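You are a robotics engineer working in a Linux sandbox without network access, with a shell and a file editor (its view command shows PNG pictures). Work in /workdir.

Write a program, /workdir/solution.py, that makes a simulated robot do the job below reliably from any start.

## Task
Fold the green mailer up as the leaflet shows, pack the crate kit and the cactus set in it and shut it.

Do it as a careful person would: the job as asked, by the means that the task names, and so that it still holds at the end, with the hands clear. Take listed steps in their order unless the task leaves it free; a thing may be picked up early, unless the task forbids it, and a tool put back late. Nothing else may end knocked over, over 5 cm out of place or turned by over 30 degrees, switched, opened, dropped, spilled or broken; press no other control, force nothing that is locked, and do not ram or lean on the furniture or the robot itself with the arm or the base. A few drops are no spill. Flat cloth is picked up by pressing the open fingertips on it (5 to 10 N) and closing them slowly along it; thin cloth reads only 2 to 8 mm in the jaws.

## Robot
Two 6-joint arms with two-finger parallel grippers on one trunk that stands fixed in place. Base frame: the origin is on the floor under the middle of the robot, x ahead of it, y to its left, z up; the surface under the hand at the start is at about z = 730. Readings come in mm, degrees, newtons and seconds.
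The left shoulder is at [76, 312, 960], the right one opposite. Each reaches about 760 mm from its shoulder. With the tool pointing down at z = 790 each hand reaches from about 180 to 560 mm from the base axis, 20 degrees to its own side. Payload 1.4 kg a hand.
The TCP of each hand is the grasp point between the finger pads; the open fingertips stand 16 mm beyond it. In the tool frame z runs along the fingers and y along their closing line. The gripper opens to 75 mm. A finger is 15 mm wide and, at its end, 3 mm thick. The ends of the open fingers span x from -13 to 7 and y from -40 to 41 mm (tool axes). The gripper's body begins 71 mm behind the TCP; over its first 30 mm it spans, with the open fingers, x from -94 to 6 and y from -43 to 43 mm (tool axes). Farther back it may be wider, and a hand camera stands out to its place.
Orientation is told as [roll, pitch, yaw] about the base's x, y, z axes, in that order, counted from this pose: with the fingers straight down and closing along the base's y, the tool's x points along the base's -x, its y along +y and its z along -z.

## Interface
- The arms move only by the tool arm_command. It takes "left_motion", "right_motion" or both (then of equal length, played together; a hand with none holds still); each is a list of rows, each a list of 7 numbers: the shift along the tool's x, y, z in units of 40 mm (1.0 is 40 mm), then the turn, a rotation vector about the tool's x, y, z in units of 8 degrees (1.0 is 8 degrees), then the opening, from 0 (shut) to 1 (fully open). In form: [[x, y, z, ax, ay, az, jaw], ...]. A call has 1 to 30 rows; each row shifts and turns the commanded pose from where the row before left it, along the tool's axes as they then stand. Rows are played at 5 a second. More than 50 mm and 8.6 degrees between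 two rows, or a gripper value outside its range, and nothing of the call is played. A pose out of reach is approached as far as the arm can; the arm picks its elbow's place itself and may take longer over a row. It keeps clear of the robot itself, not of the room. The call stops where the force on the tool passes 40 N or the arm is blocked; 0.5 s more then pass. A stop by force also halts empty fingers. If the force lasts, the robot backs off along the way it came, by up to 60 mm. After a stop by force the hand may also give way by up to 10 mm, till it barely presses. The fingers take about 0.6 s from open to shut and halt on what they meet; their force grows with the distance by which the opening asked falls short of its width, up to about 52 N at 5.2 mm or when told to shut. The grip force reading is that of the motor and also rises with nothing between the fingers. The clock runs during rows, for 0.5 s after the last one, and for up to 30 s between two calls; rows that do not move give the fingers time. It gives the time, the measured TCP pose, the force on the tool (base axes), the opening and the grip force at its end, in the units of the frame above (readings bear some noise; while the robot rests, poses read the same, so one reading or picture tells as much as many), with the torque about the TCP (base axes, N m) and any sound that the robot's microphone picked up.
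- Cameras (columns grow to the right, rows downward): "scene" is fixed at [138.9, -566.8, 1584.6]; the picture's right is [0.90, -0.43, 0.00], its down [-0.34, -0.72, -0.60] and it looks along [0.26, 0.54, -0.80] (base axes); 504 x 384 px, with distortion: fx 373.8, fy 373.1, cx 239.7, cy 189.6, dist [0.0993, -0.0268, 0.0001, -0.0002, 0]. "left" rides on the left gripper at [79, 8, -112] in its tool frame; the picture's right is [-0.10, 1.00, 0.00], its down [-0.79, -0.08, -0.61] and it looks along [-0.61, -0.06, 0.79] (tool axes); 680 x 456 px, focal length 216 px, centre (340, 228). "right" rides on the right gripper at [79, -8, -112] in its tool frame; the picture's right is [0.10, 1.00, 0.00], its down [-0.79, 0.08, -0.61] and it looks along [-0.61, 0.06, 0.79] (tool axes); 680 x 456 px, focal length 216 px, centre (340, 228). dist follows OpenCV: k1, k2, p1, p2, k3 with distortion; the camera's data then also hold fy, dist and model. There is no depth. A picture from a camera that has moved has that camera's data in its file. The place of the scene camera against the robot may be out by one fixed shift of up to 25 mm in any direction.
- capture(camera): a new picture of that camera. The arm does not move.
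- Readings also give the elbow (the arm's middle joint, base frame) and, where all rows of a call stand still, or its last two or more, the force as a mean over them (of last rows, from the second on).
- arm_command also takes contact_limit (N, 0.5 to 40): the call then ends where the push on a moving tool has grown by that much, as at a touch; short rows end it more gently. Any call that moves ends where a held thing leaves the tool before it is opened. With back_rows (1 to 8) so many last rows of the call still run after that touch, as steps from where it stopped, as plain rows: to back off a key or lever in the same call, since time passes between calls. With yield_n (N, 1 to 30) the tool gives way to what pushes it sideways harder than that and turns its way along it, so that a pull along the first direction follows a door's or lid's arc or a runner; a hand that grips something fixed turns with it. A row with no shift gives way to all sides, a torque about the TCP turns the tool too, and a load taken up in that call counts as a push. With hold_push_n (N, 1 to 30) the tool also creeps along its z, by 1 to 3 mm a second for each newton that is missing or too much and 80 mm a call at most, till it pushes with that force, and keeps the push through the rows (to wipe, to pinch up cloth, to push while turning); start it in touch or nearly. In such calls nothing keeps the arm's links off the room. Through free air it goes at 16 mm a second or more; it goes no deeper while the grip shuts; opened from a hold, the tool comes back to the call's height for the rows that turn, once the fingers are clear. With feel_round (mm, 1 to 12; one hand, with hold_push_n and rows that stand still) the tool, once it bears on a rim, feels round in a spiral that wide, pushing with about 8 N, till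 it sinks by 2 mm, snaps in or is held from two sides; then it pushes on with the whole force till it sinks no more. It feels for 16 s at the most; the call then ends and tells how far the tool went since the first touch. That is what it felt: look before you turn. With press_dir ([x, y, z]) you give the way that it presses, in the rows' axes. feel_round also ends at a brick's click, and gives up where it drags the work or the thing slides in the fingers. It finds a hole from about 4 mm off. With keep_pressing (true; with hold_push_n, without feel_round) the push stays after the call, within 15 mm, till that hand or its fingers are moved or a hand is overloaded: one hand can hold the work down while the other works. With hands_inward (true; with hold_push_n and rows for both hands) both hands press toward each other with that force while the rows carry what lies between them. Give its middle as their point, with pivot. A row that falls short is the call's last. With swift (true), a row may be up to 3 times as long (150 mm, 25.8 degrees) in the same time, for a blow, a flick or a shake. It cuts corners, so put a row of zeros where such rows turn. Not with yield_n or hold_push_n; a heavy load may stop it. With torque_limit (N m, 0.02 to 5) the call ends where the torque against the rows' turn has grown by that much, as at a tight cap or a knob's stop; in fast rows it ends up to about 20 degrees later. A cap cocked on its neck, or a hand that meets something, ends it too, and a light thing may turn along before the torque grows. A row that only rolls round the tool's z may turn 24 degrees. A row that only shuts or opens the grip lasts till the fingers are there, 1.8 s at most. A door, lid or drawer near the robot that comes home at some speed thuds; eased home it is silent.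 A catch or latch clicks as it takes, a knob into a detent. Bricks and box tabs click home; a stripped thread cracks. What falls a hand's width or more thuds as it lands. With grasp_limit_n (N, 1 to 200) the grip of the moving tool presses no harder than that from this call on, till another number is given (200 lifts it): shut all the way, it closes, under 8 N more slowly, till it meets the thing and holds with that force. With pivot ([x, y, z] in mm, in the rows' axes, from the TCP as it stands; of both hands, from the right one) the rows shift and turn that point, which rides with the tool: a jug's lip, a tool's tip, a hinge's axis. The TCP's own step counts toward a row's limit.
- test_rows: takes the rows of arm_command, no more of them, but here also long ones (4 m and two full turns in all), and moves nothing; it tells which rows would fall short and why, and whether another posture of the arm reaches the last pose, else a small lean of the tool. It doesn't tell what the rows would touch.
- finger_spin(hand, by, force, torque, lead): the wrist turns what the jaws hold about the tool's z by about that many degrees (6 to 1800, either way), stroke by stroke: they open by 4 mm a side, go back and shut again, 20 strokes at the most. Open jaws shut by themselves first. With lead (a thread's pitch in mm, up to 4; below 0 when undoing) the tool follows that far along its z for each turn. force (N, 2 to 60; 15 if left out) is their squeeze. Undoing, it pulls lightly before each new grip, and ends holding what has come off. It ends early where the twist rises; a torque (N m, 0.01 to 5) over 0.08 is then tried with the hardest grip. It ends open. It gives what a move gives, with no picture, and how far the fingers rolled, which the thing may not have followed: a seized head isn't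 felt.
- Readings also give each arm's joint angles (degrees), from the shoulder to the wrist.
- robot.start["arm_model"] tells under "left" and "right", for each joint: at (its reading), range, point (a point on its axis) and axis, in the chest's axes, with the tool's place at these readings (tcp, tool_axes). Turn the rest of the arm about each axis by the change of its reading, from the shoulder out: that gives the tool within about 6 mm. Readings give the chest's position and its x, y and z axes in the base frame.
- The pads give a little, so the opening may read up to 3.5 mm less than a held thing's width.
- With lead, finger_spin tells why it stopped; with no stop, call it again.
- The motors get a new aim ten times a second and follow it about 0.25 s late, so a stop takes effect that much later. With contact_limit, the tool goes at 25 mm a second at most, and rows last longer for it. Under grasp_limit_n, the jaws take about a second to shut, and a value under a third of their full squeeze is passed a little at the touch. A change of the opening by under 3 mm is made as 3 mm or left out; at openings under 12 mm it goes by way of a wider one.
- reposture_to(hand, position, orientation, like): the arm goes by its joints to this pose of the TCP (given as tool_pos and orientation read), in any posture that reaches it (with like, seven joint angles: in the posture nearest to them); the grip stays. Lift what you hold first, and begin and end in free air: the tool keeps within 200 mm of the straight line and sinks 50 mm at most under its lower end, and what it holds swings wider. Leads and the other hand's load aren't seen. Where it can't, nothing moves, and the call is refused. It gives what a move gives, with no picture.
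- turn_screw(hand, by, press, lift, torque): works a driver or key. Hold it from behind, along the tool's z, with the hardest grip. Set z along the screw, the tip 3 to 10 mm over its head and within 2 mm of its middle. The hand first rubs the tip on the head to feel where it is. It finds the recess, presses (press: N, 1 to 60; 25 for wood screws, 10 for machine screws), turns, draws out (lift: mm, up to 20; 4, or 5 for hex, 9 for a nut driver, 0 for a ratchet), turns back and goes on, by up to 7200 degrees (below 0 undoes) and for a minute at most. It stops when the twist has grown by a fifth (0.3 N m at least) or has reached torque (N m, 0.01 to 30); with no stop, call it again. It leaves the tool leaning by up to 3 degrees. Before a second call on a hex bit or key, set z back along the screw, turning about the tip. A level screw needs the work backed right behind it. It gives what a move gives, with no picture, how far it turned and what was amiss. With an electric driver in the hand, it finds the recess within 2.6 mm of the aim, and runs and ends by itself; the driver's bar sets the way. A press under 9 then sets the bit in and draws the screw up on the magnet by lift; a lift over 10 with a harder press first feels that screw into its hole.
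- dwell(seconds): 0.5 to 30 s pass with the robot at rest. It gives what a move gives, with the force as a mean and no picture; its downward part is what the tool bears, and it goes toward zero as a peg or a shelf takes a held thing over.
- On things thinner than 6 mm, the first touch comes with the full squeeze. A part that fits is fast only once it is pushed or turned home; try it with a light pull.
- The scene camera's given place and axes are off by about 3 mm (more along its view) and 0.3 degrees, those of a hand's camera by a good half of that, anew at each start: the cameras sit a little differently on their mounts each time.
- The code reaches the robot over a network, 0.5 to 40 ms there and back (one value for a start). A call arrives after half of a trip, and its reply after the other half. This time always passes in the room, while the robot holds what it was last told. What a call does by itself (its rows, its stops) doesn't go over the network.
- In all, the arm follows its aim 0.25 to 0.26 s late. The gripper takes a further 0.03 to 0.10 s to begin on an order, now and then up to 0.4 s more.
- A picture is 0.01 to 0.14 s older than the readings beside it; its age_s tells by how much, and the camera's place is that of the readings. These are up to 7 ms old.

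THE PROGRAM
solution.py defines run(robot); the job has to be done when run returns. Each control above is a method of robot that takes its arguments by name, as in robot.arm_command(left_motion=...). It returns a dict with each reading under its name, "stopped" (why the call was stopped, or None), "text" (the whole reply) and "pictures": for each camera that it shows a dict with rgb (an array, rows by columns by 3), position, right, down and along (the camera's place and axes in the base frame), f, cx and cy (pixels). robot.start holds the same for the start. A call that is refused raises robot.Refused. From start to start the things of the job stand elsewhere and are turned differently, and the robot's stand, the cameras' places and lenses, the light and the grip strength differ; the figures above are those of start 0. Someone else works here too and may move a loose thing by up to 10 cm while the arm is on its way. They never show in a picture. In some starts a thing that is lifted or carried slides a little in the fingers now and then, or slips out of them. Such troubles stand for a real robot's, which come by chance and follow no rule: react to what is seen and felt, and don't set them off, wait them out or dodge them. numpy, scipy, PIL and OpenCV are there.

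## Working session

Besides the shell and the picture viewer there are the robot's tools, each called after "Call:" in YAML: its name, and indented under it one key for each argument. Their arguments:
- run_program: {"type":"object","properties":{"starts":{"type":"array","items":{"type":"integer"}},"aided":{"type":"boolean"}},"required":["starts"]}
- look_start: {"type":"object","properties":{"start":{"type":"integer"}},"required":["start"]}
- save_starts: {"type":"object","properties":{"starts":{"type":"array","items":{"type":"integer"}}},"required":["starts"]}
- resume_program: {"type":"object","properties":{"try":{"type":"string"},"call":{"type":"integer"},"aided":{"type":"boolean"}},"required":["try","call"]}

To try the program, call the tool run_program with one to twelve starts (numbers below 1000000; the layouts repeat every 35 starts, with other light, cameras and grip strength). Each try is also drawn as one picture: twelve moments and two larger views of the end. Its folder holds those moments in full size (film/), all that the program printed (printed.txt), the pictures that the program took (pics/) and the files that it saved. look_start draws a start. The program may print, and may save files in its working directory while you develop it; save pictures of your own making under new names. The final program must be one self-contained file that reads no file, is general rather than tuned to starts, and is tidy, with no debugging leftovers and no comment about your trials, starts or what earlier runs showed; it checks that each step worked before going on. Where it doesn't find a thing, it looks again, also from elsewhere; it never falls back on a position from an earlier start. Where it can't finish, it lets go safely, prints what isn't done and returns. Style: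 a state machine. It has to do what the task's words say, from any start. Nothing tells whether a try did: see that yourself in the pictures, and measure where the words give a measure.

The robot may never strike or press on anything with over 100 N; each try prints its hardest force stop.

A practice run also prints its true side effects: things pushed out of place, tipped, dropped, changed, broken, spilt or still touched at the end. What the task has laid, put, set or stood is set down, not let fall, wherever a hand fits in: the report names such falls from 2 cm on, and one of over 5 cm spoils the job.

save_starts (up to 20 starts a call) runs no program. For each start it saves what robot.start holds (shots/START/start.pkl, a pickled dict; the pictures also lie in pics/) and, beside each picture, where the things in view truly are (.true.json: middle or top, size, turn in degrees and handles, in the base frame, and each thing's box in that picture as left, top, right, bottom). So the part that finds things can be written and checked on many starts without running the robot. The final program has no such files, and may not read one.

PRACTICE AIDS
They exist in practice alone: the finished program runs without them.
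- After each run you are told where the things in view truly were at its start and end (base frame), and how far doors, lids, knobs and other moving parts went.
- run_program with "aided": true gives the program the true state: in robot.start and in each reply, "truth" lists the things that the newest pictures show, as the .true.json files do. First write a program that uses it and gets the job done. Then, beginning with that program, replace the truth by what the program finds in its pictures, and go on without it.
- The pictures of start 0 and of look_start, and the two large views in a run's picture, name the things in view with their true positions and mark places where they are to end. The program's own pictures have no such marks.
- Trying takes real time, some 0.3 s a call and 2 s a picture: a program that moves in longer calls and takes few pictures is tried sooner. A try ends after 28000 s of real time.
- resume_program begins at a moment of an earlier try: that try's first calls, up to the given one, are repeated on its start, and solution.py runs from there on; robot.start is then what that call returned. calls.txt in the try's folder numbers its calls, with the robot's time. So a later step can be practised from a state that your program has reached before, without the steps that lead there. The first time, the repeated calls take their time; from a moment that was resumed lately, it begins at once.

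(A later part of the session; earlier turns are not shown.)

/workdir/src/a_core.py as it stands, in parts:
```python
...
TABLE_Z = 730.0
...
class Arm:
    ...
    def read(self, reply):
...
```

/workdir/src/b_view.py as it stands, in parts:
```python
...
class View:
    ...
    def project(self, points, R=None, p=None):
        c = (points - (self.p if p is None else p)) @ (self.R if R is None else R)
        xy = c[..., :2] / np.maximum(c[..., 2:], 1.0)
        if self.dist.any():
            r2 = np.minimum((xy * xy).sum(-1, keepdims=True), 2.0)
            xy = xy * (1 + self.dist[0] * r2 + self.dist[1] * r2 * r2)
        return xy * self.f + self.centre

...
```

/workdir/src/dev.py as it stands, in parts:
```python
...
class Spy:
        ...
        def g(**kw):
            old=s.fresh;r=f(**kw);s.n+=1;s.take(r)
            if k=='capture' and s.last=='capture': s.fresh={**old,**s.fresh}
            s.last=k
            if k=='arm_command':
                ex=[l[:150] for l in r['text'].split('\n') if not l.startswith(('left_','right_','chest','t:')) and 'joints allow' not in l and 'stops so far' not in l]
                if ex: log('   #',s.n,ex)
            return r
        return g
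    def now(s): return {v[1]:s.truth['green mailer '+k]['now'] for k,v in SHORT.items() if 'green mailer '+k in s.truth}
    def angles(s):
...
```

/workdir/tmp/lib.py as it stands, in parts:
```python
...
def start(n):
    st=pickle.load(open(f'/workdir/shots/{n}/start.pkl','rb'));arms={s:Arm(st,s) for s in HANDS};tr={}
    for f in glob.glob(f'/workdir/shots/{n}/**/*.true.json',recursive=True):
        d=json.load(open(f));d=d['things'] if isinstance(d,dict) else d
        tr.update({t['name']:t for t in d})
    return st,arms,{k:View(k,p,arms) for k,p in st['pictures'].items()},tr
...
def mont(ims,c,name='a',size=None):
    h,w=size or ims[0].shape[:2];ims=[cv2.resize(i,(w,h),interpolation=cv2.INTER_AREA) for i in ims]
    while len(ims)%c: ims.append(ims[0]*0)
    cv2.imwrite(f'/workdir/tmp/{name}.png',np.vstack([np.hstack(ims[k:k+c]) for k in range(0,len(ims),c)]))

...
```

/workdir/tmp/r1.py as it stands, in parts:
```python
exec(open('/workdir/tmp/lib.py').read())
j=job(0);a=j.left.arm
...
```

```bash
cd /workdir && for s in 158 160; do echo "== $s"; awk '/CK s13/{f=1} f' runs/082_start$s/log.txt | grep -v "^CK r" | awk '/CK s14/{g=1} g||NR<10' | cut -c1-180; done
```

```text
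== 158
CK s13 pack the crate kit call 316 t 711 00:42 cpu 48
318 seen r 0.88 [424.3 -10.3 -88.9] Rt~84 :: F=89 |421,-13,-89
320 took r:(14,-48,30) e(-1,2,1) F(0,-1,-0) g2 :: lid=0 |426,-14,-89 tilt 2
328 seen lrs 0.94 [406.2  -2.8 -89.6] Rt~84 ::  |401,-4,-90
330 pack crat [0.83, 0.69] [574.2 253.3  99.7] [577.0, 248.0, 738.0] 100.00
332 pack crat [0.77, 0.7] [579.8 252.6 100. ] [577.0, 248.0, 738.0] 100.00
336 gripped l:(253,175,6) e(-1,-1,-2) F(-1,1,1) g51 ::  |401,-4,-90
339 seen l 0.45 [406.2  -2.8 -89.6] lid~2 Rt~84 ::  |401,-4,-90
MISHAP the mailer is not in sight ['stow', 'put_in']
CK s14 pack the cactus set call 495 t 1028 00:50 cpu 83
497 pack cact [0.87, 0.56] [ 634.4 -172.8   63.3] [637.0, -172.0, 738.0] 64.00
499 pack cact [0.88, 0.56] [ 637.8 -170.2   63.5] [637.0, -172.0, 738.0] 64.00
504 on top r:(173,238,17) e(1,-2,-3) F(-1,3,9) g22 ::  |432,14,-113
505 pulled r:(163,119,16) e(0,3,-2) F(-0,3,4) g22 ::  |432,14,-113
508 pack cact [0.85, 0.39] [ 533.3 -163.3   60.1] [531.0, -164.0, 738.0] 60.00
510 gripped r:(167,127,4) e(2,-2,-3) F(1,-1,2) g45 ::  |432,14,-113
513 seen r 0.57 [ 439.7   15.2 -110.4] lid~2 Rt~84 Ri~96 ::  |432,14,-113
517 over r:(-1,-6,85) e(0,0,0) F(-4,2,-0) g45 ::  |432,14,-113
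518 down r:(1,-0,19) e(2,-2,-1) F(-0,-0,0) g45 ::  |432,14,-113
521 pack cact [0.84, 0.67] [442.8  15.8  66.4] [441.0, 15.0, 741.0] 66.00
526 seen lrs 0.88 [ 446.9   -6.6 -104.5] Rt~84 Ri~96 ::  |440,-7,-104
CK s15 fold the tuck call 526 t 1081 00:52 cpu 86
528 seen r 0.81 [ 445.1   -5.1 -103.9] Rt~84 Ri~96 ::  |440,-7,-104
531 took r:(14,-50,29) e(-2,1,0) F(0,-0,0) g2 ::  |445,-8,-104 tilt 2
541 seen lrs 0.94 [407.2  -2.7 -90. ] Rt~84 Ri~96 ::  |401,-4,-90
543 seen l 0.87 [404.8  -1.7 -90.1] lid~2 tuck~-1 Rt~84 Ri~96 ::  |401,-4,-90
545 clamp l:(58,49,92) e(1,-1,-3) F(1,1,6) g2 ::  |403,-4,-90 tilt 1
547 7 1.2N 0.6 r:(-7,49,187) e(1,-1,-4) F(-2,5,1) g0 l:(58,49,91) e(1,-1,-3) F(1,-3,6) g2 :: tuck=7 |402,-4,-90 tilt 1
548 20 1.9N 0.9 r:(-7,45,187) e(1,5,-4) F(-1,5,-1) g10 l:(58,48,91) e(1,-1,-3) F(2,-2,7) g2 :: lid=2 tuck=11 Lw=-1 |402,-4,-91 tilt 1
550 34 3.5N 1.7 r:(-6,36,185) e(2,4,-3) F(-0,6,-0) g18 l:(59,49,92) e(2,-0,-3) F(1,-3,7) g2 :: lid=3 tuck=17 |401,-4,-92 tilt 1
552 47 6.0N 3.0 r:(-6,29,183) e(2,5,0) F(1,8,2) g27 l:(58,49,92) e(1,-0,-3) F(3,-6,7) g2 :: tuck=21 Lw=1 |400,-4,-92 tilt 1
553 60 5.2N 2.6 r:(-6,16,174) e(2,-2,-3) F(-1,8,4) g34 l:(58,49,92) e(1,-0,-3) F(1,-6,7) g2 :: tuck=51 |400,-4,-92 tilt 1
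554 73 4.3N 2.2 r:(-6,10,165) e(2,-3,-3) F(-2,5,4) g40 l:(58,49,92) e(1,-0,-3) F(3,-3,6) g2 :: tuck=70 |400,-4,-92 tilt 1
555 87 3.6N 1.6 r:(-6,8,157) e(2,-3,-4) F(1,2,4) g45 l:(58,49,91) e(1,-1,-3) F(1,-4,5) g2 :: tuck=87 |400,-4,-92 tilt 1
556 100 2.9N 1.3 r:(-6,9,147) e(2,-1,-3) F(0,2,5) g48 l:(57,48,92) e(-0,-1,-3) F(2,-3,6) g2 :: tuck=104 |401,-4,-92 tilt 1
569 seen lrs 0.94 [405.8  -3.5 -89.8] lid~4 tuck~49 Rt~84 Ri~96 ::  |401,-5,-90
CK s16 fold the right wing call 569 t 1149 00:54 cpu 90
571 seen l 0.86 [403.7  -3.  -89.9] lid~4 Rt~84 Ri~96 :: lid=1 tuck=51 |401,-5,-90
574 clamp l:(79,-21,47) e(-1,-1,-1) F(1,-1,6) g9 ::  |401,-7,-90
576 seen r 0.85 [405.1  -3.9 -89.5] Rt~84 Ri~96 Rw~4 ::  |401,-7,-90
580 12 1.0N -0.1 r:(103,40,97) e(0,-7,-3) F(-0,-1,-0) g0 l:(76,-22,46) e(-1,-1,-1) F(1,-1,8) g9 :: lid=3 Rw=10 |401,-7,-90
581 26 1.8N 0.2 r:(103,35,97) e(-1,3,-2) F(0,5,-3) g16 l:(76,-22,46) e(-1,-1,-1) F(0,-2,9) g9 :: lid=4 Rw=13 |400,-7,-90
583 41 3.1N 0.4 r:(99,19,96) e(-0,-2,-3) F(2,4,-1) g28 l:(76,-22,46) e(-1,-1,-1) F(1,-4,7) g9 :: tuck=46 Rw=38 |399,-8,-91
584 55 2.3N -0.3 r:(94,10,95) e(-1,-5,-3) F(2,3,-1) g35 l:(75,-22,46) e(-2,-1,-1) F(0,-2,7) g9 :: Rw=56 |399,-8,-91
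585 69 2.2N -0.3 r:(88,11,98) e(-0,0,0) F(3,3,-2) g41 l:(75,-22,46) e(-2,-1,-1) F(0,-1,9) g9 :: Rw=67 |399,-8,-91
586 83 2.6N 0.2 r:(81,14,99) e(1,3,1) F(3,2,0) g41 l:(75,-22,46) e(-2,-1,-1) F(1,-1,9) g9 :: Rw=79 |399,-8,-91
587 98 2.6N -0.1 r:(72,12,97) e(0,-2,-1) F(2,-1,1) g41 l:(75,-22,46) e(-2,-1,-1) F(2,-1,9) g9 :: lid=0 Rw=99 |400,-7,-91
588 112 2.6N -0.5 r:(63,14,98) e(-1,-1,0) F(2,-2,1) g38 l:(75,-23,46) e(-1,-1,-1) F(1,-1,7) g9 :: Rw=115 |401,-7,-90
589 128 r:(54,16,97) e(-1,-5,-1) F(3,-1,0) g29 l:(76,-22,46) e(-1,-1,-1) F(0,-1,10) g9 :: Rw=129 |401,-7,-90
590 143 r:(49,24,98) e(1,-3,-0) F(3,-1,1) g20 l:(76,-22,46) e(-1,-1,-1) F(1,-2,7) g9 :: Rw=145 |401,-7,-90
591 156 r:(46,31,98) e(1,-2,-0) F(3,-3,0) g14 l:(76,-22,46) e(-1,-1,-1) F(0,-1,7) g9 :: Rw=158 |401,-7,-90
605 seen lrs 0.92 [402.4  -2.2 -87.7] lid~2 Rt~84 Ri~96 Rw~96 :: Lt=82 Rw=94 |398,-4,-88
CK s17 fold the left wing call 605 t 1220 00:56 cpu 92
607 seen r 0.77 [400.3  -1.2 -87.6] lid~1 Rt~84 Ri~96 ::  |398,-4,-88
610 clamp r:(78,-20,48) e(-1,-0,0) F(-0,1,7) g9 :: Rt=78 Ri=102 |398,-1,-88
612 seen l 0.80 [401.9   2.8 -87.7] Lw~4 Rt~84 Ri~96 ::  |398,-1,-88
615 12 1.0N -0.0 l:(103,45,97) e(-0,-4,-2) F(0,3,0) g2 r:(78,-21,48) e(-1,0,0) F(1,-2,9) g9 :: lid=2 Lw=7 |398,-1,-88
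617 27 2.6N -0.1 l:(104,35,97) e(1,1,-2) F(1,3,-0) g18 r:(78,-21,48) e(-2,-0,0) F(0,-2,8) g9 :: Lw=15 |397,0,-87
618 41 3.1N -0.1 l:(101,24,97) e(1,2,-2) F(2,4,-1) g29 r:(77,-22,48) e(-2,-1,0) F(3,-2,9) g9 :: Lw=32 |396,0,-86
619 55 2.3N -0.5 l:(93,14,97) e(-1,-3,-3) F(2,1,-2) g36 r:(77,-22,48) e(-2,-0,0) F(2,-2,8) g9 :: Lw=55 |396,0,-86
620 69 2.3N -0.2 l:(87,15,100) e(-0,2,1) F(2,3,-2) g42 r:(77,-22,48) e(-3,-1,0) F(2,-2,10) g9 :: Lw=63 |396,0,-86
621 84 2.7N 0.6 l:(81,18,101) e(1,4,2) F(3,2,0) g42 r:(76,-22,48) e(-3,-1,0) F(1,-1,8) g9 :: Lw=73 |396,0,-86
622 98 2.3N -0.4 l:(70,11,100) e(-3,-4,1) F(2,-1,1) g42 r:(76,-23,48) e(-3,-1,0) F(1,-1,9) g9 :: lid=1 Lw=98 |397,-1,-87
623 112 2.0N -0.1 l:(63,20,101) e(-1,2,2) F(1,-4,1) g39 r:(77,-22,48) e(-2,-1,-0) F(0,-1,9) g9 :: lid=-2 Lw=114 |397,-1,-87
624 128 l:(51,18,101) e(-4,-6,1) F(1,-2,0) g28 r:(77,-22,48) e(-2,-1,-0) F(1,-2,8) g9 :: lid=-0 Lw=131 |398,-1,-87
625 143 l:(46,24,101) e(-2,-5,1) F(1,-0,1) g22 r:(77,-22,48) e(-2,-1,-0) F(1,-2,8) g9 :: Lw=144 |398,-1,-87
626 156 l:(44,32,101) e(-1,-4,1) F(2,-2,1) g15 r:(77,-22,48) e(-2,-1,-0) F(1,-1,8) g9 :: Lw=158 |398,-1,-87
640 seen lrs 0.91 [401.1  -0.5 -87.5] lid~2 Lw~93 Rt~84 Ri~96 :: Lw=94 Rt=77 |397,-2,-88
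CK s18 shut the lid call 640 t 1288 00:58 cpu 94
642 seen r 0.82 [400.4   1.3 -87.6] lid~2 tuck~44 Rt~84 Ri~96 ::  |397,-2,-88
644 bent r:(-0,-12,117) e(-1,0,2) F(0,-1,4) g37 :: lid=19 tuck=124 |398,-2,-88
645 36 r:(-1,-17,104) e(-1,4,2) F(-1,3,4) g38 :: lid=25 tuck=131 |397,-2,-88
646 46 r:(-1,-25,91) e(-1,2,2) F(-1,1,3) g38 :: lid=36 |397,-2,-88
647 55 r:(-1,-30,80) e(-1,1,3) F(0,1,4) g38 :: lid=45 |397,-2,-88
648 64 r:(-1,-33,66) e(-1,-0,1) F(1,-1,6) g38 :: lid=58 |397,-2,-88
649 opened r:(-0,2,83) e(-0,7,-1) F(-1,2,3) g67 :: lid=61 tuck=106 |397,-2,-88
653 home r:(4,-12,60) e(3,-2,-1) F(2,-1,7) g66 :: lid=92 tuck=88 |389,-7,-88
660 seen lrs 0.88 [395.1  -4.2 -87.3] lid~86 tuck~82 Lw~90 Rt~84 Ri~96 Rw~90 ::  |392,-6,-88
CK end END call 660 t 1349 00:59 cpu 97
== 160
CK s13 pack the crate kit call 378 t 812 00:46 cpu 60
380 seen r 0.89 [420.1  -5.2 -93.2]  ::  |424,22,-89
385 took r:(17,-51,27) e(2,-2,-2) F(0,0,-0) g2 ::  |423,22,-89 tilt 1
393 seen lrs 0.94 [406.1   0.  -90.5]  ::  |405,27,-86
395 pack crat [0.84, 0.74] [656.3 199.1  28.7] [644.0, 243.0, 738.0] 33.00
397 pack crat [0.86, 0.75] [658.9 198.7  28.9] [644.0, 243.0, 738.0] 33.00
401 on top l:(203,252,17) e(2,-5,-4) F(-0,-3,8) g22 ::  |405,27,-86
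402 pulled l:(186,117,18) e(1,4,-2) F(-1,4,4) g22 ::  |405,27,-86
405 pack crat [0.84, 0.74] [542.3 181.5  27.5] [528.0, 218.0, 738.0] 32.00
CK s14 pack the cactus set call 567 t 1151 00:54 cpu 99
569 pack cact [0.84, 0.52] [ 536.6 -173.4  332.5] [552.0, -131.0, 738.0] -23.00
571 pack cact [0.85, 0.55] [ 540.7 -167.6  332.9] [552.0, -131.0, 738.0] -23.00
573 gripped r:(163,137,3) e(-1,-4,-4) F(1,-2,1) g55 ::  |418,35,-104
576 seen r 0.64 [ 417.     9.1 -108.8] lid~1 ::  |418,35,-104
577 over r:(-0,-5,85) e(-1,-0,-1) F(3,-1,0) g55 ::  |418,35,-104
578 down r:(-3,2,23) e(-2,2,4) F(-1,0,2) g55 ::  |416,35,-104 tilt 1
581 pack cact [0.78, 0.62] [422.4   9.  337. ] [422.0, 39.0, 741.0] -19.00
586 seen lrs 0.95 [ 421.    -6.2 -103.9]  ::  |418,23,-99
CK s15 fold the tuck call 586 t 1185 00:55 cpu 101
588 seen r 0.88 [ 415.6   -5.  -103.5]  :: lid=-1 |418,23,-99
591 took r:(14,-50,28) e(-1,1,-1) F(-0,-0,1) g2 ::  |420,23,-100 tilt 2
601 seen lrs 0.95 [408.7  -2.5 -90.2]  ::  |407,25,-86
603 seen l 0.89 [409.6  -1.2 -90.1] lid~1 tuck~-2 ::  |407,25,-86
605 clamp l:(60,49,89) e(2,-2,-5) F(-0,-2,7) g2 ::  |410,25,-85
610 6 1.3N 0.6 r:(-8,51,187) e(-1,-2,-5) F(-0,4,-1) g0 l:(59,48,89) e(2,-1,-5) F(1,-2,6) g2 :: lid=2 tuck=6 |410,25,-85
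611 19 1.9N 1.0 r:(-8,46,187) e(-0,4,-4) F(-1,6,-1) g8 l:(59,48,89) e(2,-1,-5) F(1,-2,7) g2 :: tuck=10 Lw=-0 |409,25,-86 tilt 1
612 33 2.8N 1.4 r:(-8,39,186) e(-0,6,-2) F(-1,5,1) g18 l:(59,48,89) e(2,-1,-5) F(1,-3,7) g2 :: lid=3 tuck=14 |408,26,-87 tilt 1
614 46 5.2N 2.6 r:(-9,30,184) e(-1,5,1) F(-2,8,1) g26 l:(59,49,89) e(2,0,-5) F(2,-5,7) g2 :: lid=5 tuck=18 Lw=2 |406,26,-88 tilt 1
616 60 6.2N 2.8 r:(-9,15,176) e(-1,-3,-1) F(0,4,2) g34 l:(59,50,89) e(2,1,-5) F(1,-9,7) g2 :: tuck=42 |406,26,-89 tilt 2
617 73 5.8N 1.9 r:(-8,9,168) e(0,-5,-1) F(0,3,2) g40 l:(59,49,89) e(1,0,-5) F(2,-5,6) g2 :: tuck=60 |406,26,-89 tilt 2
618 87 4.2N 1.1 r:(-7,6,154) e(1,-4,-7) F(0,-1,4) g45 l:(59,48,88) e(1,-1,-6) F(0,-4,7) g2 :: tuck=89 |406,25,-89 tilt 1
619 100 3.6N 0.8 r:(-5,9,147) e(3,-0,-3) F(2,-1,4) g48 l:(58,48,89) e(0,-1,-5) F(0,-4,7) g2 :: tuck=101 |407,25,-88 tilt 1
632 seen lrs 0.94 [410.4  -3.1 -90.5] lid~4 tuck~48 ::  |409,24,-86
CK s16 fold the right wing call 632 t 1256 00:57 cpu 104
634 seen l 0.88 [411.8  -2.9 -90.8] lid~4 :: lid=1 tuck=50 |409,24,-86
636 clamp l:(79,-22,47) e(0,-1,-0) F(-0,-3,9) g9 ::  |409,23,-87
638 seen r 0.87 [406.6  -3.2 -90.2] Rw~2 ::  |409,23,-87
641 10 1.0N 0.4 r:(101,43,98) e(-2,-5,-2) F(0,3,-1) g0 l:(75,-16,47) e(0,-1,-0) F(3,-2,8) g9 :: Rw=7 |409,23,-87
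642 25 1.5N 0.7 r:(101,36,98) e(-2,2,-2) F(-1,5,-2) g15 l:(74,-16,47) e(0,-1,-0) F(1,-2,8) g9 :: Rw=11 |408,22,-88
644 39 3.5N 1.3 r:(101,23,97) e(1,2,-2) F(1,5,-1) g28 l:(74,-16,47) e(-0,-1,-0) F(1,-3,8) g9 :: lid=6 Rw=23 |406,21,-89
645 54 3.0N 0.9 r:(94,13,96) e(-1,-3,-3) F(1,4,-1) g34 l:(73,-16,47) e(-1,-1,-0) F(2,-4,9) g9 :: Rw=48 |406,21,-89
646 68 2.5N 0.1 r:(88,7,97) e(-1,-4,-2) F(2,4,-1) g40 l:(73,-16,47) e(-1,-1,-0) F(2,-3,8) g9 :: Rw=68 |406,21,-89
647 83 2.2N 0.0 r:(80,11,97) e(-1,-1,-1) F(2,1,-1) g40 l:(73,-16,47) e(-1,-2,-0) F(3,-2,10) g9 :: lid=3 Rw=82 |407,22,-88
648 97 2.5N 0.0 r:(73,13,97) e(1,-1,-1) F(2,-1,2) g40 l:(74,-16,47) e(-0,-1,-1) F(2,-3,10) g9 :: lid=1 Rw=96 |408,22,-88
649 112 2.3N 0.1 r:(63,17,97) e(-1,0,-1) F(2,-0,1) g36 l:(73,-16,47) e(-1,-2,-0) F(1,-1,10) g9 :: lid=-1 Rw=119 |408,22,-88
650 128 r:(52,15,97) e(-3,-5,-2) F(1,-1,0) g29 l:(74,-16,47) e(-1,-1,-0) F(1,-2,10) g9 :: Rw=131 |409,22,-87
651 143 r:(48,24,97) e(-1,-3,-1) F(2,-2,1) g20 l:(74,-16,47) e(-1,-1,-0) F(-0,-1,10) g9 :: Rw=147 |409,22,-88
652 156 r:(43,29,98) e(-2,-3,-0) F(3,-0,-1) g15 l:(73,-16,47) e(-1,-1,-0) F(2,-2,9) g9 :: tuck=43 Rw=158 |409,22,-87
666 seen lrs 0.90 [409.3  -3.6 -90.3] lid~1 Rw~97 :: Lt=80 Rw=95 |409,22,-86
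CK s17 fold the left wing call 666 t 1323 00:59 cpu 106
668 seen r 0.75 [405.8  -3.7 -90. ] lid~2 tuck~48 ::  |409,22,-86
670 clamp r:(78,-23,43) e(-0,-3,-4) F(-1,-1,6) g9 :: Ri=100 |409,27,-86
672 seen l 0.78 [411.1   0.3 -90.4] tuck~48 Lw~3 Ri~96 ::  |409,26,-86
675 11 1.0N 0.2 l:(101,43,97) e(-1,-5,-3) F(1,5,-2) g0 r:(79,-27,43) e(0,-2,-4) F(1,-3,6) g9 :: lid=3 Lw=7 |409,26,-86
676 26 2.0N 0.4 l:(104,38,97) e(1,3,-2) F(0,4,-1) g16 r:(79,-28,43) e(0,-3,-4) F(1,-0,6) g9 :: Lw=12 |407,27,-85
678 40 2.9N 0.1 l:(100,18,97) e(0,-4,-2) F(1,4,-1) g28 r:(79,-28,43) e(0,-3,-4) F(1,-1,6) g9 :: Lw=43 |406,27,-85
679 54 2.3N -0.7 l:(95,12,97) e(0,-5,-3) F(2,1,-1) g35 r:(78,-28,43) e(-0,-3,-4) F(1,-0,6) g9 :: Lw=56 |406,27,-84
680 69 2.5N -0.4 l:(88,15,100) e(0,1,1) F(3,2,-2) g40 r:(78,-28,43) e(-0,-3,-4) F(1,-1,7) g9 :: Lw=64 |406,27,-84
681 83 2.5N -0.0 l:(80,15,100) e(-0,2,1) F(4,2,-1) g43 r:(78,-28,43) e(-0,-3,-4) F(1,-1,7) g9 :: Lw=78 |406,27,-84
682 98 2.6N -0.0 l:(72,14,101) e(0,0,2) F(2,-1,0) g43 r:(78,-28,43) e(-0,-3,-5) F(1,-1,10) g9 :: lid=1 Lw=94 |407,26,-85
683 112 2.4N -0.1 l:(63,17,101) e(-1,-0,1) F(3,1,0) g37 r:(78,-28,43) e(0,-3,-5) F(-0,-1,8) g9 :: lid=-1 Lw=113 |407,26,-85
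684 128 l:(54,16,98) e(-1,-6,-1) F(2,0,0) g30 r:(78,-28,43) e(-0,-3,-4) F(0,-1,6) g9 :: Lw=125 |408,26,-85
685 143 l:(48,23,99) e(-0,-5,-1) F(3,-2,1) g22 r:(79,-27,43) e(0,-3,-4) F(0,-0,7) g9 :: Lw=142 |408,26,-85
686 156 l:(45,31,99) e(-0,-4,-0) F(1,-1,-0) g14 r:(78,-27,43) e(-0,-2,-4) F(0,-1,8) g9 :: lid=0 Lw=159 |408,26,-85
700 seen lrs 0.90 [407.8  -0.4 -90.1] lid~2 Lw~90 Rt~84 Ri~96 :: Lw=92 Rt=78 |408,26,-86
CK s18 shut the lid call 700 t 1391 01:01 cpu 109
702 seen r 0.89 [404.2   0.  -90. ] lid~2 tuck~42 Rt~84 Ri~96 ::  |408,26,-86
704 bent r:(1,-19,117) e(1,-6,1) F(1,-1,8) g38 :: lid=28 tuck=111 |410,26,-86
706 36 r:(3,-26,104) e(3,-5,1) F(0,1,6) g38 :: lid=37 tuck=114 |410,26,-86
707 46 r:(0,-31,86) e(0,-3,-4) F(-1,-0,7) g38 :: lid=50 tuck=119 |413,27,-86
708 55 r:(-0,-32,73) e(-0,-1,-4) F(-1,1,2) g38 :: lid=60 |415,29,-86
709 64 r:(0,-33,62) e(0,-0,-3) F(0,-1,4) g38 :: lid=68 |416,29,-86
710 opened r:(2,4,85) e(2,9,1) F(-0,3,2) g67 :: lid=63 tuck=106 |413,27,-86
713 home r:(2,-7,61) e(2,3,-1) F(0,2,5) g67 :: lid=92 tuck=88 |409,25,-86
720 seen lrs 0.85 [412.6  -0.9 -90.2] lid~86 tuck~80 Rt~84 Ri~96 Rw~90 ::  |411,26,-86
CK end END call 720 t 1451 01:02 cpu 111
```

```bash
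cd /workdir && echo 153; awk '/CK s3 /{exit} 1' runs/082_start153/log.txt | cut -c1-170 | grep -v "^[0-9]* moved" | head -50; awk '/CK s13/{f=1} f' runs/082_start153/log.txt | head -12 | cut -c1-170;  awk '/CK s18/{f=1} f' runs/082_start153/log.txt | cut -c1-170; echo 150;  awk '/CK s18/{f=1} f' runs/082_start150/log.txt | cut -c1-170
```

```text
153
CK s0 find the blank call 0 t 0 00:10 cpu 0
16 calibrated [0.5, 0.4, 0.3, 0.4, 0.3, 0.4, 0.3] [397.1 -80.4 133.1]
36 calibrated [0.5, 0.5, 0.5, 0.5, 0.3, 0.5, 0.4, 0.4, 0.6, 0.7, 0.5, 0.5, 0.5, 0.5] [388.9 -90.  132. ]
42 calibrated [0.5, 0.5, 0.5, 0.5, 0.3, 0.5, 0.4, 0.4, 0.6, 0.7, 0.5, 0.5, 0.5, 0.5] [388.8 -90.1 132. ]
44 stayed [405.6 -87.2 133.8] [405.6 -85.  133.8] 0.98 0.98
CK s1 clear the way call 44 t 67 00:13 cpu 7
46 pack crat [0.77, 0.75] [540.2 156.9 305.1] [548.0, 171.0, 738.0] -53.00
50 pack cact [0.8, 0.52] [ 502.7 -322.3  135.3] [518.0, -307.0, 738.0] 137.00
CK s2 slide the blank into place call 52 t 82 00:13 cpu 8
54 stroke right 0 [ 0. -0.  0.] [ 369.6 -115.9  733. ] [417.  -39.4 733. ] [409.6 -45.3 729.7]
58 stroke right 0 [  0. -10.   0.] [403.9 -60.5 734. ] [452.1  15.5 734. ] [437.5   1.8 731.4]
63 stroke right 1 [  0. -20.   0.] [ 485.  -172.9  732.1] [583.7 -83.8 732.1] [ 554.3 -112.9  729.7]
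68 stroke right 1 [  0. -30.  45.] [ 530.9 -122.7  733. ] [599.7  -9.  733. ] [597.7 -18.2 733.2]
75 stroke left 3 [  0. -20.   0.] [575.7  63.4 732.1] [466.4 150.  732.1] [469.4 147.8 730.5]
79 stroke left 0 [ 0. 10.  0.] [317.2  51.9 734. ] [407.2  50.3 734. ] [399.7  51.3 730.7]
86 stroke right 2 [ 0. -0.  0.] [ 321.7 -157.6  730. ] [ 456.2 -164.1  730. ] [ 450.  -167.2  727.7]
   # 93 ['heard: thud']
93 stroke left 3 [  0. -10.   0.] [527.1 183.7 731. ] [389.  164.1 731. ] [392.  168.8 729.8]
100 stroke right 2 [  0. -20.   0.] [ 454.  -196.4  732.1] [ 560.4 -113.8  732.1] [ 547.4 -127.6  731.5]
107 stroke left 1 [ 0. -0.  0.] [513.4 156.5 730. ] [385.1 191.4 730. ] [393.3 190.4 728.6]
111 stroke left 1 [ 0. -0.  0.] [406.5 189.1 730. ] [364.5 190.8 730. ] [373.1 190.  729.1]
115 stroke left 0 [ 0. 10.  0.] [319.4  11.9 734. ] [367.4   0.5 734. ] [360.8   1.7 731.5]
122 stroke right 0 [ 0. -0.  0.] [356.   -2.4 733. ] [372.4  -2.5 733. ] [367.   -5.2 730.3]
CK s13 pack the crate kit call 395 t 911 00:49 cpu 74
397 pack crat [0.61, 0.54] [540.2 156.9 305.1] [441.0, -22.0, 26.0] 75.00
399 pack crat [0.66, 0.53] [540.2 156.9 305.1] [441.0, -22.0, 26.0] 75.00
401 pack crat [0.45, 0.44] [540.2 156.9 305.1] [441.0, -22.0, 26.0] 75.00
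403 pack crat [0.63, 0.53] [540.2 156.9 305.1] [441.0, -22.0, 26.0] 75.00
407 pack crat [0.55, 0.54] [540.2 156.9 305.1] [441.0, -22.0, 26.0] 75.00
409 pack crat [0.53, 0.51] [540.2 156.9 305.1] [441.0, -22.0, 26.0] 75.00
411 pack crat [0.5, 0.34] [540.2 156.9 305.1] [441.0, -22.0, 26.0] 75.00
413 pack crat [0.54, 0.48] [540.2 156.9 305.1] [441.0, -22.0, 26.0] 75.00
417 pack crat [0.47] [540.2 156.9 305.1] [441.0, -22.0, 26.0] 75.00
MISHAP the crate kit is not in the mailer ['stow']
CK r421 RETRY the crate kit is not in the mailer call 421 t 957 00:50 cpu 81
CK s18 shut the lid call 719 t 1459 01:04 cpu 125
721 seen r 0.87 [397.8   4.1 -89.4] lid~2 tuck~41 Rt~84 ::  |406,14,-88
723 bent r:(3,-25,111) e(3,-12,-5) F(1,-1,4) g39 :: lid=44 tuck=86 |418,15,-87
725 36 r:(5,-32,94) e(5,-11,-9) F(-1,1,1) g39 :: lid=59 tuck=71 |424,14,-87
727 46 r:(4,-29,88) e(4,-2,-2) F(-0,0,-0) g39 :: lid=63 tuck=68 |434,12,-87
729 55 r:(-2,-28,81) e(-2,2,3) F(-1,0,0) g39 :: lid=65 |441,16,-89
730 64 r:(-3,-32,67) e(-2,1,1) F(1,-0,3) g39 :: lid=72 |442,16,-89
731 opened r:(2,1,84) e(1,6,-1) F(-1,3,1) g66 :: lid=74 tuck=52 |436,12,-89
735 home r:(1,-6,67) e(0,4,5) F(4,-1,6) g66 :: lid=86 tuck=43 |432,12,-90
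742 seen lrs 0.93 [419.1  -1.6 -92.8] lid~57 tuck~40 Rt~84 ::  |426,11,-91
CK r742 RETRY the card does not stay folded call 742 t 1522 01:05 cpu 128
744 seen r 0.69 [419.7   1.9 -92.4] lid~56 tuck~121 Rt~84 :: F=91 lid=53 |426,11,-91
746 bent r:(6,-42,59) e(6,-9,-11) F(1,-1,8) g41 :: lid=67 |446,79,-108
748 36 r:(6,-42,60) e(5,-9,-10) F(2,-1,5) g41 ::  |446,79,-108
750 46 r:(6,-38,62) e(6,-5,-7) F(2,-1,0) g41 :: lid=64 |447,80,-108
751 55 r:(1,-33,68) e(1,0,-2) F(2,-1,0) g41 :: lid=58 |447,80,-108
753 64 r:(-3,-30,68) e(-2,3,4) F(-0,-0,2) g41 :: lid=54 |448,81,-109
754 opened r:(4,-3,80) e(4,1,-4) F(-1,2,-1) g66 :: lid=60 |442,81,-112
756 home r:(2,-8,65) e(2,1,2) F(0,-0,4) g66 :: lid=81 |442,81,-113
763 seen lrs 0.93 [ 437.4   69.9 -114.5] lid~57 tuck~42 Rt~84 :: lid=53 |442,84,-114
CK r763 RETRY the card does not stay folded call 763 t 1582 01:07 cpu 135
765 seen l 0.81 [ 434.7   68.8 -114.9] Rt~84 Ri~96 ::  |442,84,-114
770 took l:(14,-47,33) e(0,2,3) F(0,-1,1) g0 ::  |435,-12,-106
MISHAP the fingers missed the front wall ['recentre', 'take_wall', 'check_grip']
CK r779 RETRY the fingers missed the front wall call 779 t 1612 01:08 cpu 135
782 seen lrs 0.93 [ 427.8  -25.3 -106.9] lid~57 tuck~41 Rt~84 Ri~96 ::  |436,-14,-106
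784 seen r 0.74 [ 425.9  -25.4 -107.3] Rt~84 Ri~96 ::  |436,-14,-106
789 took r:(-3,-26,56) e(-17,23,26) F(1,1,7) g0 ::  |463,68,-121
MISHAP the fingers missed the front wall ['recentre', 'take_wall', 'check_grip']
CK r798 RETRY the fingers missed the front wall call 798 t 1640 01:08 cpu 139
GAVE UP shut the lid
150
CK s18 shut the lid call 610 t 1142 00:55 cpu 84
612 seen r 0.80 [400.5  -7.  -88.5] lid~3 tuck~41 Rt~84 Ri~96 ::  |407,-22,-91
615 bent r:(1,-11,119) e(1,-1,3) F(2,-1,5) g37 :: lid=20 tuck=120 |408,-21,-91
616 36 r:(0,-19,105) e(1,1,2) F(-0,1,4) g38 :: lid=28 tuck=127 |407,-21,-91
617 46 r:(0,-26,92) e(0,0,1) F(1,1,4) g38 :: lid=38 |407,-21,-91
618 55 r:(-0,-30,79) e(-0,-0,1) F(-1,2,2) g38 :: lid=49 tuck=129 |407,-21,-91
619 64 r:(-0,-32,66) e(-0,-0,-0) F(0,-1,5) g38 :: lid=60 |407,-21,-91
620 opened r:(0,4,83) e(-0,7,-2) F(-1,3,3) g66 :: lid=62 tuck=106 |408,-21,-91
623 home r:(2,-10,65) e(2,-0,2) F(-0,-0,5) g66 :: lid=86 tuck=93 |400,-23,-91
630 seen lrs 0.88 [396.6 -11.3 -88.3] lid~87 tuck~80 Rt~84 Ri~96 :: lid=88 tuck=92 |401,-23,-91
CK end END call 630 t 1203 00:57 cpu 86
```

```bash
cd /workdir && echo 151; awk '/CK s3 /{f=1} f' runs/082_start151/log.txt | cut -c1-200 | head -50; echo 149;  awk '/CK s4 /{f=1} /CK s5 /{exit} f' runs/082_start149/log.txt | cut -c1-200; echo 160; head -12 runs/082_start160/log.txt | cut -c1-250; echo 154;  head -12 runs/082_start154/log.txt | cut -c1-250
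```

```text
151
CK s3 fold the front wall call 95 t 182 00:15 cpu 16
95 in the way crate kit [426.8 200.3 452.3]
97 pack crat [0.79, 0.68] [427.8 202.3  92.5] [433.0, 201.0, 738.0] 92.00
99 pack crat [0.7, 0.69] [427.8 202.3  92.5] [433.0, 201.0, 738.0] 92.00
101 pack crat [0.79, 0.68] [426.5 202.3  92.6] [433.0, 201.0, 738.0] 92.00
103 pack crat [0.7, 0.69] [426.9 202.3 453.1] [433.0, 201.0, 738.0] 92.00
105 gripped l:(202,67,6) e(-0,-2,-1) F(0,-1,1) g51 ::  |359,1,-91
113 seen r 0.90 [351.7   0.8 -90.6]  ::  |359,1,-91
118 pinch 11.3 r:(58,-51,3) e(1,-8,-2) F(3,-2,26) g62 ::  |356,1,-91
119 rolled r:(58,-48,1) e(1,-4,-9) F(2,-5,21) g54 :: F=40 |358,1,-91
123 seen r 0.90 [351.4   2.6 -90.3] F~17 :: F=16 |359,1,-91
125 at edge r:(61,-101,3) e(1,2,1) F(1,-4,2) g74 l:(25,22,-2) e(1,-3,-5) F(0,-1,23) g75 ::  |359,1,-91
131 aim 150.56
132 held r:(61,-16,30) e(1,-5,2) F(1,-2,6) g74 l:(25,22,-2) e(1,-3,-5) F(-0,-0,25) g75 :: F=139 Lfe=-9 Rfe=-9 |359,1,-91
140 seen lrs 0.91 [354.6   1.6 -90.2] F~82 :: Lfe=-1 Rfe=-1 |359,1,-91
CK s4 fold the back wall call 140 t 289 00:20 cpu 21
143 took l:(25,-52,30) e(-0,1,1) F(0,1,-1) g2 :: F=82 |362,1,-90
MISHAP the fingers missed the lid ['fold_back', 'raise_back', 'check_grip']
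CK r163 RETRY the fingers missed the lid call 163 t 334 00:21 cpu 23
166 seen lrs 0.89 [357.2  -0.4 -90.3] F~82 B~-0 lid~-1 ::  |362,-1,-91
171 took l:(24,-52,30) e(-2,1,1) F(-0,0,-1) g2 ::  |364,-2,-91
MISHAP the fingers missed the lid ['fold_back', 'raise_back', 'check_grip']
CK r191 RETRY the fingers missed the lid call 191 t 386 00:23 cpu 30
194 seen lrs 0.72 [363.3  -0.4 -89.9] F~91 B~0 lid~-0 ::  |363,-2,-91
198 took l:(26,-50,29) e(0,-1,-1) F(-1,0,2) g2 :: F=91 |369,-2,-90
MISHAP the fingers missed the lid ['fold_back', 'raise_back', 'check_grip']
CK r218 RETRY the fingers missed the lid call 218 t 437 00:25 cpu 37
221 seen lrs 0.72 [370.1  -1.5 -89.6] F~91 B~0 lid~-1 ::  |369,-3,-90
226 took l:(26,-40,33) e(-0,9,3) F(1,2,-0) g0 :: F=69 lid=-30 |343,-15,-88 tilt 15
MISHAP the fingers missed the front wall ['raise_back', 'take_wall', 'check_grip']
CK r235 RETRY the fingers missed the front wall call 235 t 463 00:26 cpu 42
GAVE UP fold the back wall
237 pack crat [0.85, 0.71] [522.  193.1 119.2] [531.0, 190.0, 738.0] 119.00
239 pack crat [0.79, 0.69] [524.2 192.8 119.3] [531.0, 190.0, 738.0] 119.00
242 gripped l:(194,155,6) e(1,-1,-2) F(0,-1,-0) g51 ::  |343,-15,-88 tilt 15
243 taken l:(194,153,41) e(1,-2,-3) F(-1,1,-2) g51 ::  |343,-15,-88 tilt 15
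255 pack cact [0.85, 0.53] [ 522.6 -186.6  146. ] [534.0, -185.0, 738.0] 144.00
257 pack cact [0.81, 0.48] [ 527.2 -187.1  144.8] [534.0, -185.0, 738.0] 144.00
262 gripped r:(186,155,5) e(-0,-1,-1) F(1,-1,0) g55 ::  |343,-15,-88 tilt 15
263 taken r:(187,154,42) e(0,-2,-3) F(-0,0,-1) g55 ::  |343,-15,-88 tilt 15
149
CK s4 fold the back wall call 112 t 224 00:19 cpu 18
117 took l:(27,-52,29) e(2,1,-0) F(-1,-1,-1) g2 :: F=82 |385,4,-88
121 handed r:(66,162,61) e(4,7,3) F(0,-1,-0) g3 l:(16,-64,32) e(-8,-3,4) F(1,-5,6) g2 :: F=76 lid=2 Lo=3 Rw=11 |389,-6,-87 tilt 12
   # 122 ["left hand out of reach, approached as far as the arm can: row 1 (row 1: the arm can't take that pose from this posture; short by 0.0 mm and 4.0 degree"]
122 released r:(63,158,62) e(1,2,3) F(-0,0,-0) g2 l:(14,-65,33) e(-5,-73,-17) F(-0,-0,0) g12 :: B=4 lid=6 Lt=3 Ro=-6 Rw=5 |383,-4,-87 tilt 10
   # 124 ['stopped in row 5 (left hand): the force on the tool passed its limit at 42 N (the readings are from after the stop); the commanded pose is now the mea']
MISHAP a move was cut short: stopped in row 5 (left hand): the force on the tool passed its limit at 42 N (the readings are from after the stop); the command ['fold_back', 'raise_back']
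CK r141 RETRY a move was cut short: stopped in row 5 (left hand): the force on the tool passed its limit at 42 N (the readings are from after the stop); the commanded pose is now the measured one call
144 seen lrs 0.85 [363.2 -47.8 -95.3] F~74 B~-1 lid~1 :: Lt=0 Ro=0 |375,-42,-94
148 took l:(26,-56,28) e(1,-0,-1) F(0,1,1) g2 :: F=74 B=-0 lid=0 Lo=0 |377,-42,-94
152 handed r:(68,165,61) e(6,9,4) F(2,4,-1) g2 l:(34,-64,25) e(10,1,-0) F(3,-4,5) g2 :: F=71 Lo=3 Rfe=-4 Rw=13 |391,18,-85 tilt 15
154 released r:(62,159,61) e(-0,3,3) F(-1,0,-0) g2 l:(20,7,49) e(-0,-1,-1) F(-0,-0,1) g74 :: F=75 lid=2 Rfe=-1 Rw=10 |383,21,-85 tilt 12
158 up r:(70,61,111) e(9,14,-5) F(1,6,-0) g5 l:(17,-4,4) e(-3,-1,-2) F(-1,-5,19) g74 :: B=70 lid=15 Lo=1 Rw=16 |374,7,-80
162 lid l:(17,40,167) e(1,-2,-4) F(0,0,0) g2 :: B=59 lid=12 Rw=2 |368,26,-88 tilt 16
171 held l:(14,-68,79) e(-1,2,4) F(-1,1,3) g2 :: B=139 Lbe=-7 Rbe=-7 Rw=7 |418,26,-90 tilt 1
178 seen lrs 0.93 [404.8  20.6 -90.3] F~73 B~82 lid~4 :: Lbe=-1 |414,26,-89
160
CK s0 find the blank call 0 t 0 00:09 cpu 0
16 calibrated [0.4, 0.4, 0.5, 0.4, 0.3, 0.4, 0.3] [ 462.1   95.3 -106.8]
36 calibrated [0.4, 0.3, 0.5, 0.5, 0.3, 0.5, 0.3, 0.9, 0.7, 1.1, 0.6, 0.5, 1.0] [ 448.1   68.6 -110.4]
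   # 37 ['stopped in row 9 (right hand): the force on the tool passed its limit at 40 N (the readings are from after the stop); the commanded pose is now the me']
MISHAP a move was cut short: stopped in row 9 (right hand): the force on the tool passed its limit at 40 N (the readings are from after the stop); the comman ['find', 'calibrate']
CK r46 RETRY a move was cut short: stopped in row 9 (right hand): the force on the tool passed its limit at 40 N (the readings are from after the stop); the commanded pose is now the measured one call 46 t 68 00:12 cpu 6
62 calibrated [0.4, 0.5, 0.5, 0.4, 0.3, 0.4, 0.3] [ 459.6   96.1 -107. ]
82 calibrated [0.5, 0.5, 0.7, 0.6, 0.4, 0.6, 0.4, 1.9, 1.0, 2.9, 1.0, 1.6, 2.1] [ 446.5   68.8 -110.2]
82 calibrated [0.5, 0.5, 0.5, 0.5, 0.3, 0.4, 0.3, 0.8, 0.7, 0.4, 0.6, 0.7] [ 445.5   69.5 -110.8]
88 calibrated [0.5, 0.5, 0.5, 0.5, 0.3, 0.4, 0.3, 0.8, 0.7, 0.4, 0.6, 0.7] [ 445.5   69.5 -110.7]
90 stayed [ 455.    94.  -106.4] [ 457.2   98.5 -106.5] 1.00 1.00
CK s1 clear the way call 90 t 136 00:14 cpu 13
154
CK s0 find the blank call 0 t 0 00:09 cpu 0
MISHAP the left camera's views of the blank do not agree ['find', 'calibrate']
CK r25 RETRY the left camera's views of the blank do not agree call 25 t 31 00:10 cpu 3
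49 calibrated [4.6, 6.6, 5.5, 5.6, 11.8, 3.8, 8.8] [501.2 -48.3  67.1]
49 calibrated [0.5, 0.8, 0.5, 0.5, 0.6, 0.5] [509.6 -47.2  66.7]
69 calibrated [0.5, 0.8, 0.5, 0.6, 0.6, 0.4, 0.4, 0.5, 0.3, 0.4, 0.3, 0.4, 0.5] [501.8 -57.3  65.5]
75 calibrated [0.5, 0.8, 0.5, 0.6, 0.6, 0.4, 0.4, 0.5, 0.3, 0.4, 0.3, 0.4, 0.5] [501.8 -57.3  65.5]
77 stayed [506.6   4.5  74.6] [506.9   0.7  74.5] 0.38 0.41
CK s1 clear the way call 77 t 113 00:13 cpu 11
79 pack crat [0.81, 0.73] [665.  181.9 103.2] [666.0, 205.0, 738.0] -74.00
83 pack cact [0.84, 0.51] [ 661.1 -166.6   87.7] [659.0, -141.0, 738.0] 91.00
CK s2 slide the blank into place call 85 t 128 00:14 cpu 12
```

```bash
cd /workdir && ls runs/082_start149 | head -20; sed -n 118,126p runs/082_start149/calls.txt | cut -c1-600; sed -n 143,156p runs/082_start151/calls.txt | cut -c1-200; grep -h "out of reach" runs/08*/log.txt | cut -c1-200 | head; ls runs/082_start151/film; cat film.py | head -20
```

```text
calls.txt
ck_r141.pkl
ck_r397.pkl
ck_r402.pkl
ck_r407.pkl
ck_r412.pkl
ck_r417.pkl
ck_r419.pkl
ck_r424.pkl
ck_r429.pkl
ck_r434.pkl
ck_r439.pkl
ck_r441.pkl
ck_r446.pkl
ck_r451.pkl
ck_r456.pkl
ck_s0.pkl
ck_s1.pkl
ck_s10.pkl
ck_s11.pkl
118 238.7 s arm_command
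119 244.6 s arm_command
120 246.8 s arm_command
121 248.9 s arm_command
122 250.7 s arm_command
123 251.8 s arm_command
124 253.2 s arm_command
125 254.0 s reposture_to
126 254.7 s reposture_to
143 299.9 s arm_command
144 301.8 s arm_command
145 307.8 s arm_command
146 309.4 s arm_command
147 310.1 s reposture_to
148 310.9 s reposture_to
149 312.8 s arm_command
150 314.8 s arm_command
151 315.7 s arm_command
152 316.7 s arm_command
153 317.6 s arm_command
154 318.8 s arm_command
155 322.5 s arm_command
156 323.2 s reposture_to
   # 122 ["left hand out of reach, approached as far as the arm can: row 1 (row 1: the arm can't take that pose from this posture; short by 0.0 mm and 4.0 degree"]
   # 121 ["left hand out of reach, approached as far as the arm can: row 4 (row 4: the arm would meet the robot's body; short by 5.0 mm and 2.0 degrees)"]
00_0s.png
01_18s.png
02_50s.png
03_68s.png
04_97s.png
05_135s.png
06_182s.png
07_230s.png
08_290s.png
09_353s.png
10_438s.png
11_521s.png
#!/usr/bin/env python3
"""film.py RUN idx.. : film moments -> tmp/a.png"""
import sys,glob,cv2,numpy as np
run=sorted(glob.glob('/workdir/runs/'+sys.argv[1]+'*'))[-1];fs=sorted(glob.glob(run+'/film/*.png'))
ims=[cv2.imread(fs[int(n)]) for n in sys.argv[2:]];print(ims[0].shape)
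cv2.imwrite('/workdir/tmp/a.png',np.hstack([cv2.resize((255*(i/255.)**.75).astype(np.uint8),None,fx=min(1,1400/len(ims)/i.shape[1]),fy=min(1,1400/len(ims)/i.shape[1]),interpolation=cv2.INTER_AREA) for i in ims]))
```

View /workdir/runs/082_start151/film.png

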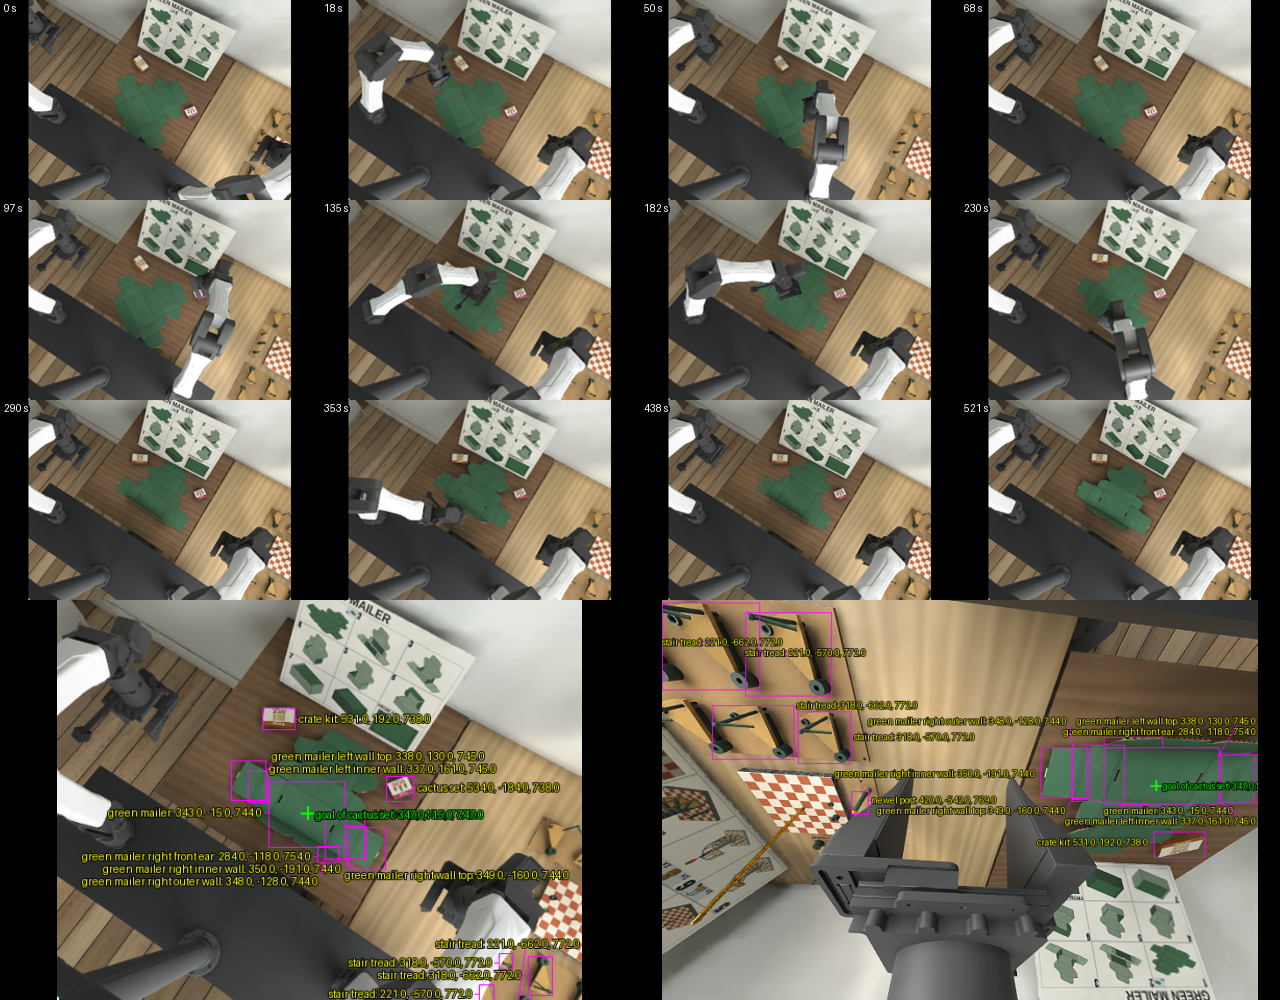

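```bash
cd /workdir && cat > tmp/r2.py <<'EOF'
exec(open('/workdir/tmp/lib.py').read())
names=set()
rows=[]
for n in range(35):
    st,arms,v,tr=start(n);names|=set(tr)
    m=tr.get('green mailer');g=tr.get('glazed roof panel') or {}
    rows.append((m['centre'][0] if m else 0,n,m['centre'][1] if m else 0,m['yaw'] if m else 0,g.get('centre')))
print([k for k in names if 'green' not in k])
for r in sorted(rows): print(r,end='; ')
ims=[]
for n in (11,13,19,30):
    st,arms,v,tr=start(n);s=v['scene']
    xs,ys=np.mgrid[750:150:-1.5,450:-450:-1.5]
    uv=s.project(np.stack([xs,ys,0*xs+TABLE_Z],-1)).astype(np.float32)
    im=cv2.remap(s.rgb[...,::-1].copy(),uv,None,cv2.INTER_LINEAR);im=(255*(im/255.)**.7).astype(np.uint8)
    for x in range(200,750,50): cv2.line(im,(0,int((750-x)/1.5)),(600,int((750-x)/1.5)),(0,0,255) if x%100==0 else (200,200,0),1);cv2.putText(im,str(x),(0,int((750-x)/1.5)),0,.4,(0,0,255))
    for y in range(-400,450,100): cv2.line(im,(int((450-y)/1.5),0),(int((450-y)/1.5),400),(0,0,255),1);cv2.putText(im,str(y),(int((450-y)/1.5),395),0,.4,(0,255,255))
    ims.append(im)
mont(ims,2)
EOF
python3 tmp/r2.py
```

```text
['glazed roof panel', 'newel post', 'tiled stair base', 'stair tread', 'cactus set', 'crate kit', 'pole sleeve']
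(293.0, 11, 33.0, -122.0, [68.0, -560.0, 738.0]); (299.0, 19, -12.0, -99.0, None); (325.0, 30, 86.0, -118.0, None); (336.0, 26, -109.0, -97.0, [118.0, -710.0, 738.0]); (341.0, 17, -25.0, -77.0, None); (345.0, 22, -1.0, -64.0, [118.0, -610.0, 738.0]); (347.0, 28, -73.0, -106.0, [118.0, -660.0, 738.0]); (361.0, 1, -5.0, -125.0, None); (364.0, 24, -79.0, -121.0, [118.0, -660.0, 738.0]); (372.0, 34, 53.0, -61.0, None); (391.0, 8, -53.0, -84.0, None); (391.0, 29, 10.0, -104.0, [168.0, -610.0, 738.0]); (395.0, 33, -97.0, -110.0, [168.0, -710.0, 738.0]); (398.0, 0, 28.0, -102.0, [118.0, -560.0, 738.0]); (400.0, 13, -78.0, 134.0, [68.0, -660.0, 738.0]); (406.0, 12, 101.0, -117.0, [168.0, -560.0, 738.0]); (409.0, 32, -1.0, -105.0, [168.0, -560.0, 738.0]); (411.0, 16, 11.0, -76.0, [118.0, -560.0, 738.0]); (412.0, 5, -54.0, -120.0, [118.0, -660.0, 738.0]); (418.0, 21, 107.0, -109.0, None); (423.0, 25, 25.0, -101.0, [168.0, -660.0, 738.0]); (424.0, 23, -139.0, -90.0, None); (427.0, 15, 21.0, -83.0, [168.0, -560.0, 738.0]); (440.0, 18, 29.0, -99.0, [218.0, -560.0, 738.0]); (442.0, 7, 100.0, -95.0, None); (442.0, 20, 99.0, -106.0, [218.0, -560.0, 738.0]); (443.0, 2, 26.0, -115.0, [218.0, -560.0, 738.0]); (443.0, 6, -99.0, -96.0, [168.0, -660.0, 738.0]); (444.0, 10, -80.0, -71.0, [218.0, -710.0, 738.0]); (449.0, 3, -58.0, -84.0, [168.0, -660.0, 738.0]); (449.0, 9, -135.0, -58.0, None); (452.0, 4, -44.0, -61.0, None); (473.0, 31, 62.0, -75.0, [218.0, -510.0, 738.0]); (484.0, 27, -73.0, -99.0, [218.0, -660.0, 738.0]); (493.0, 14, -40.0, 68.0, [218.0, -610.0, 738.0]); 
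```

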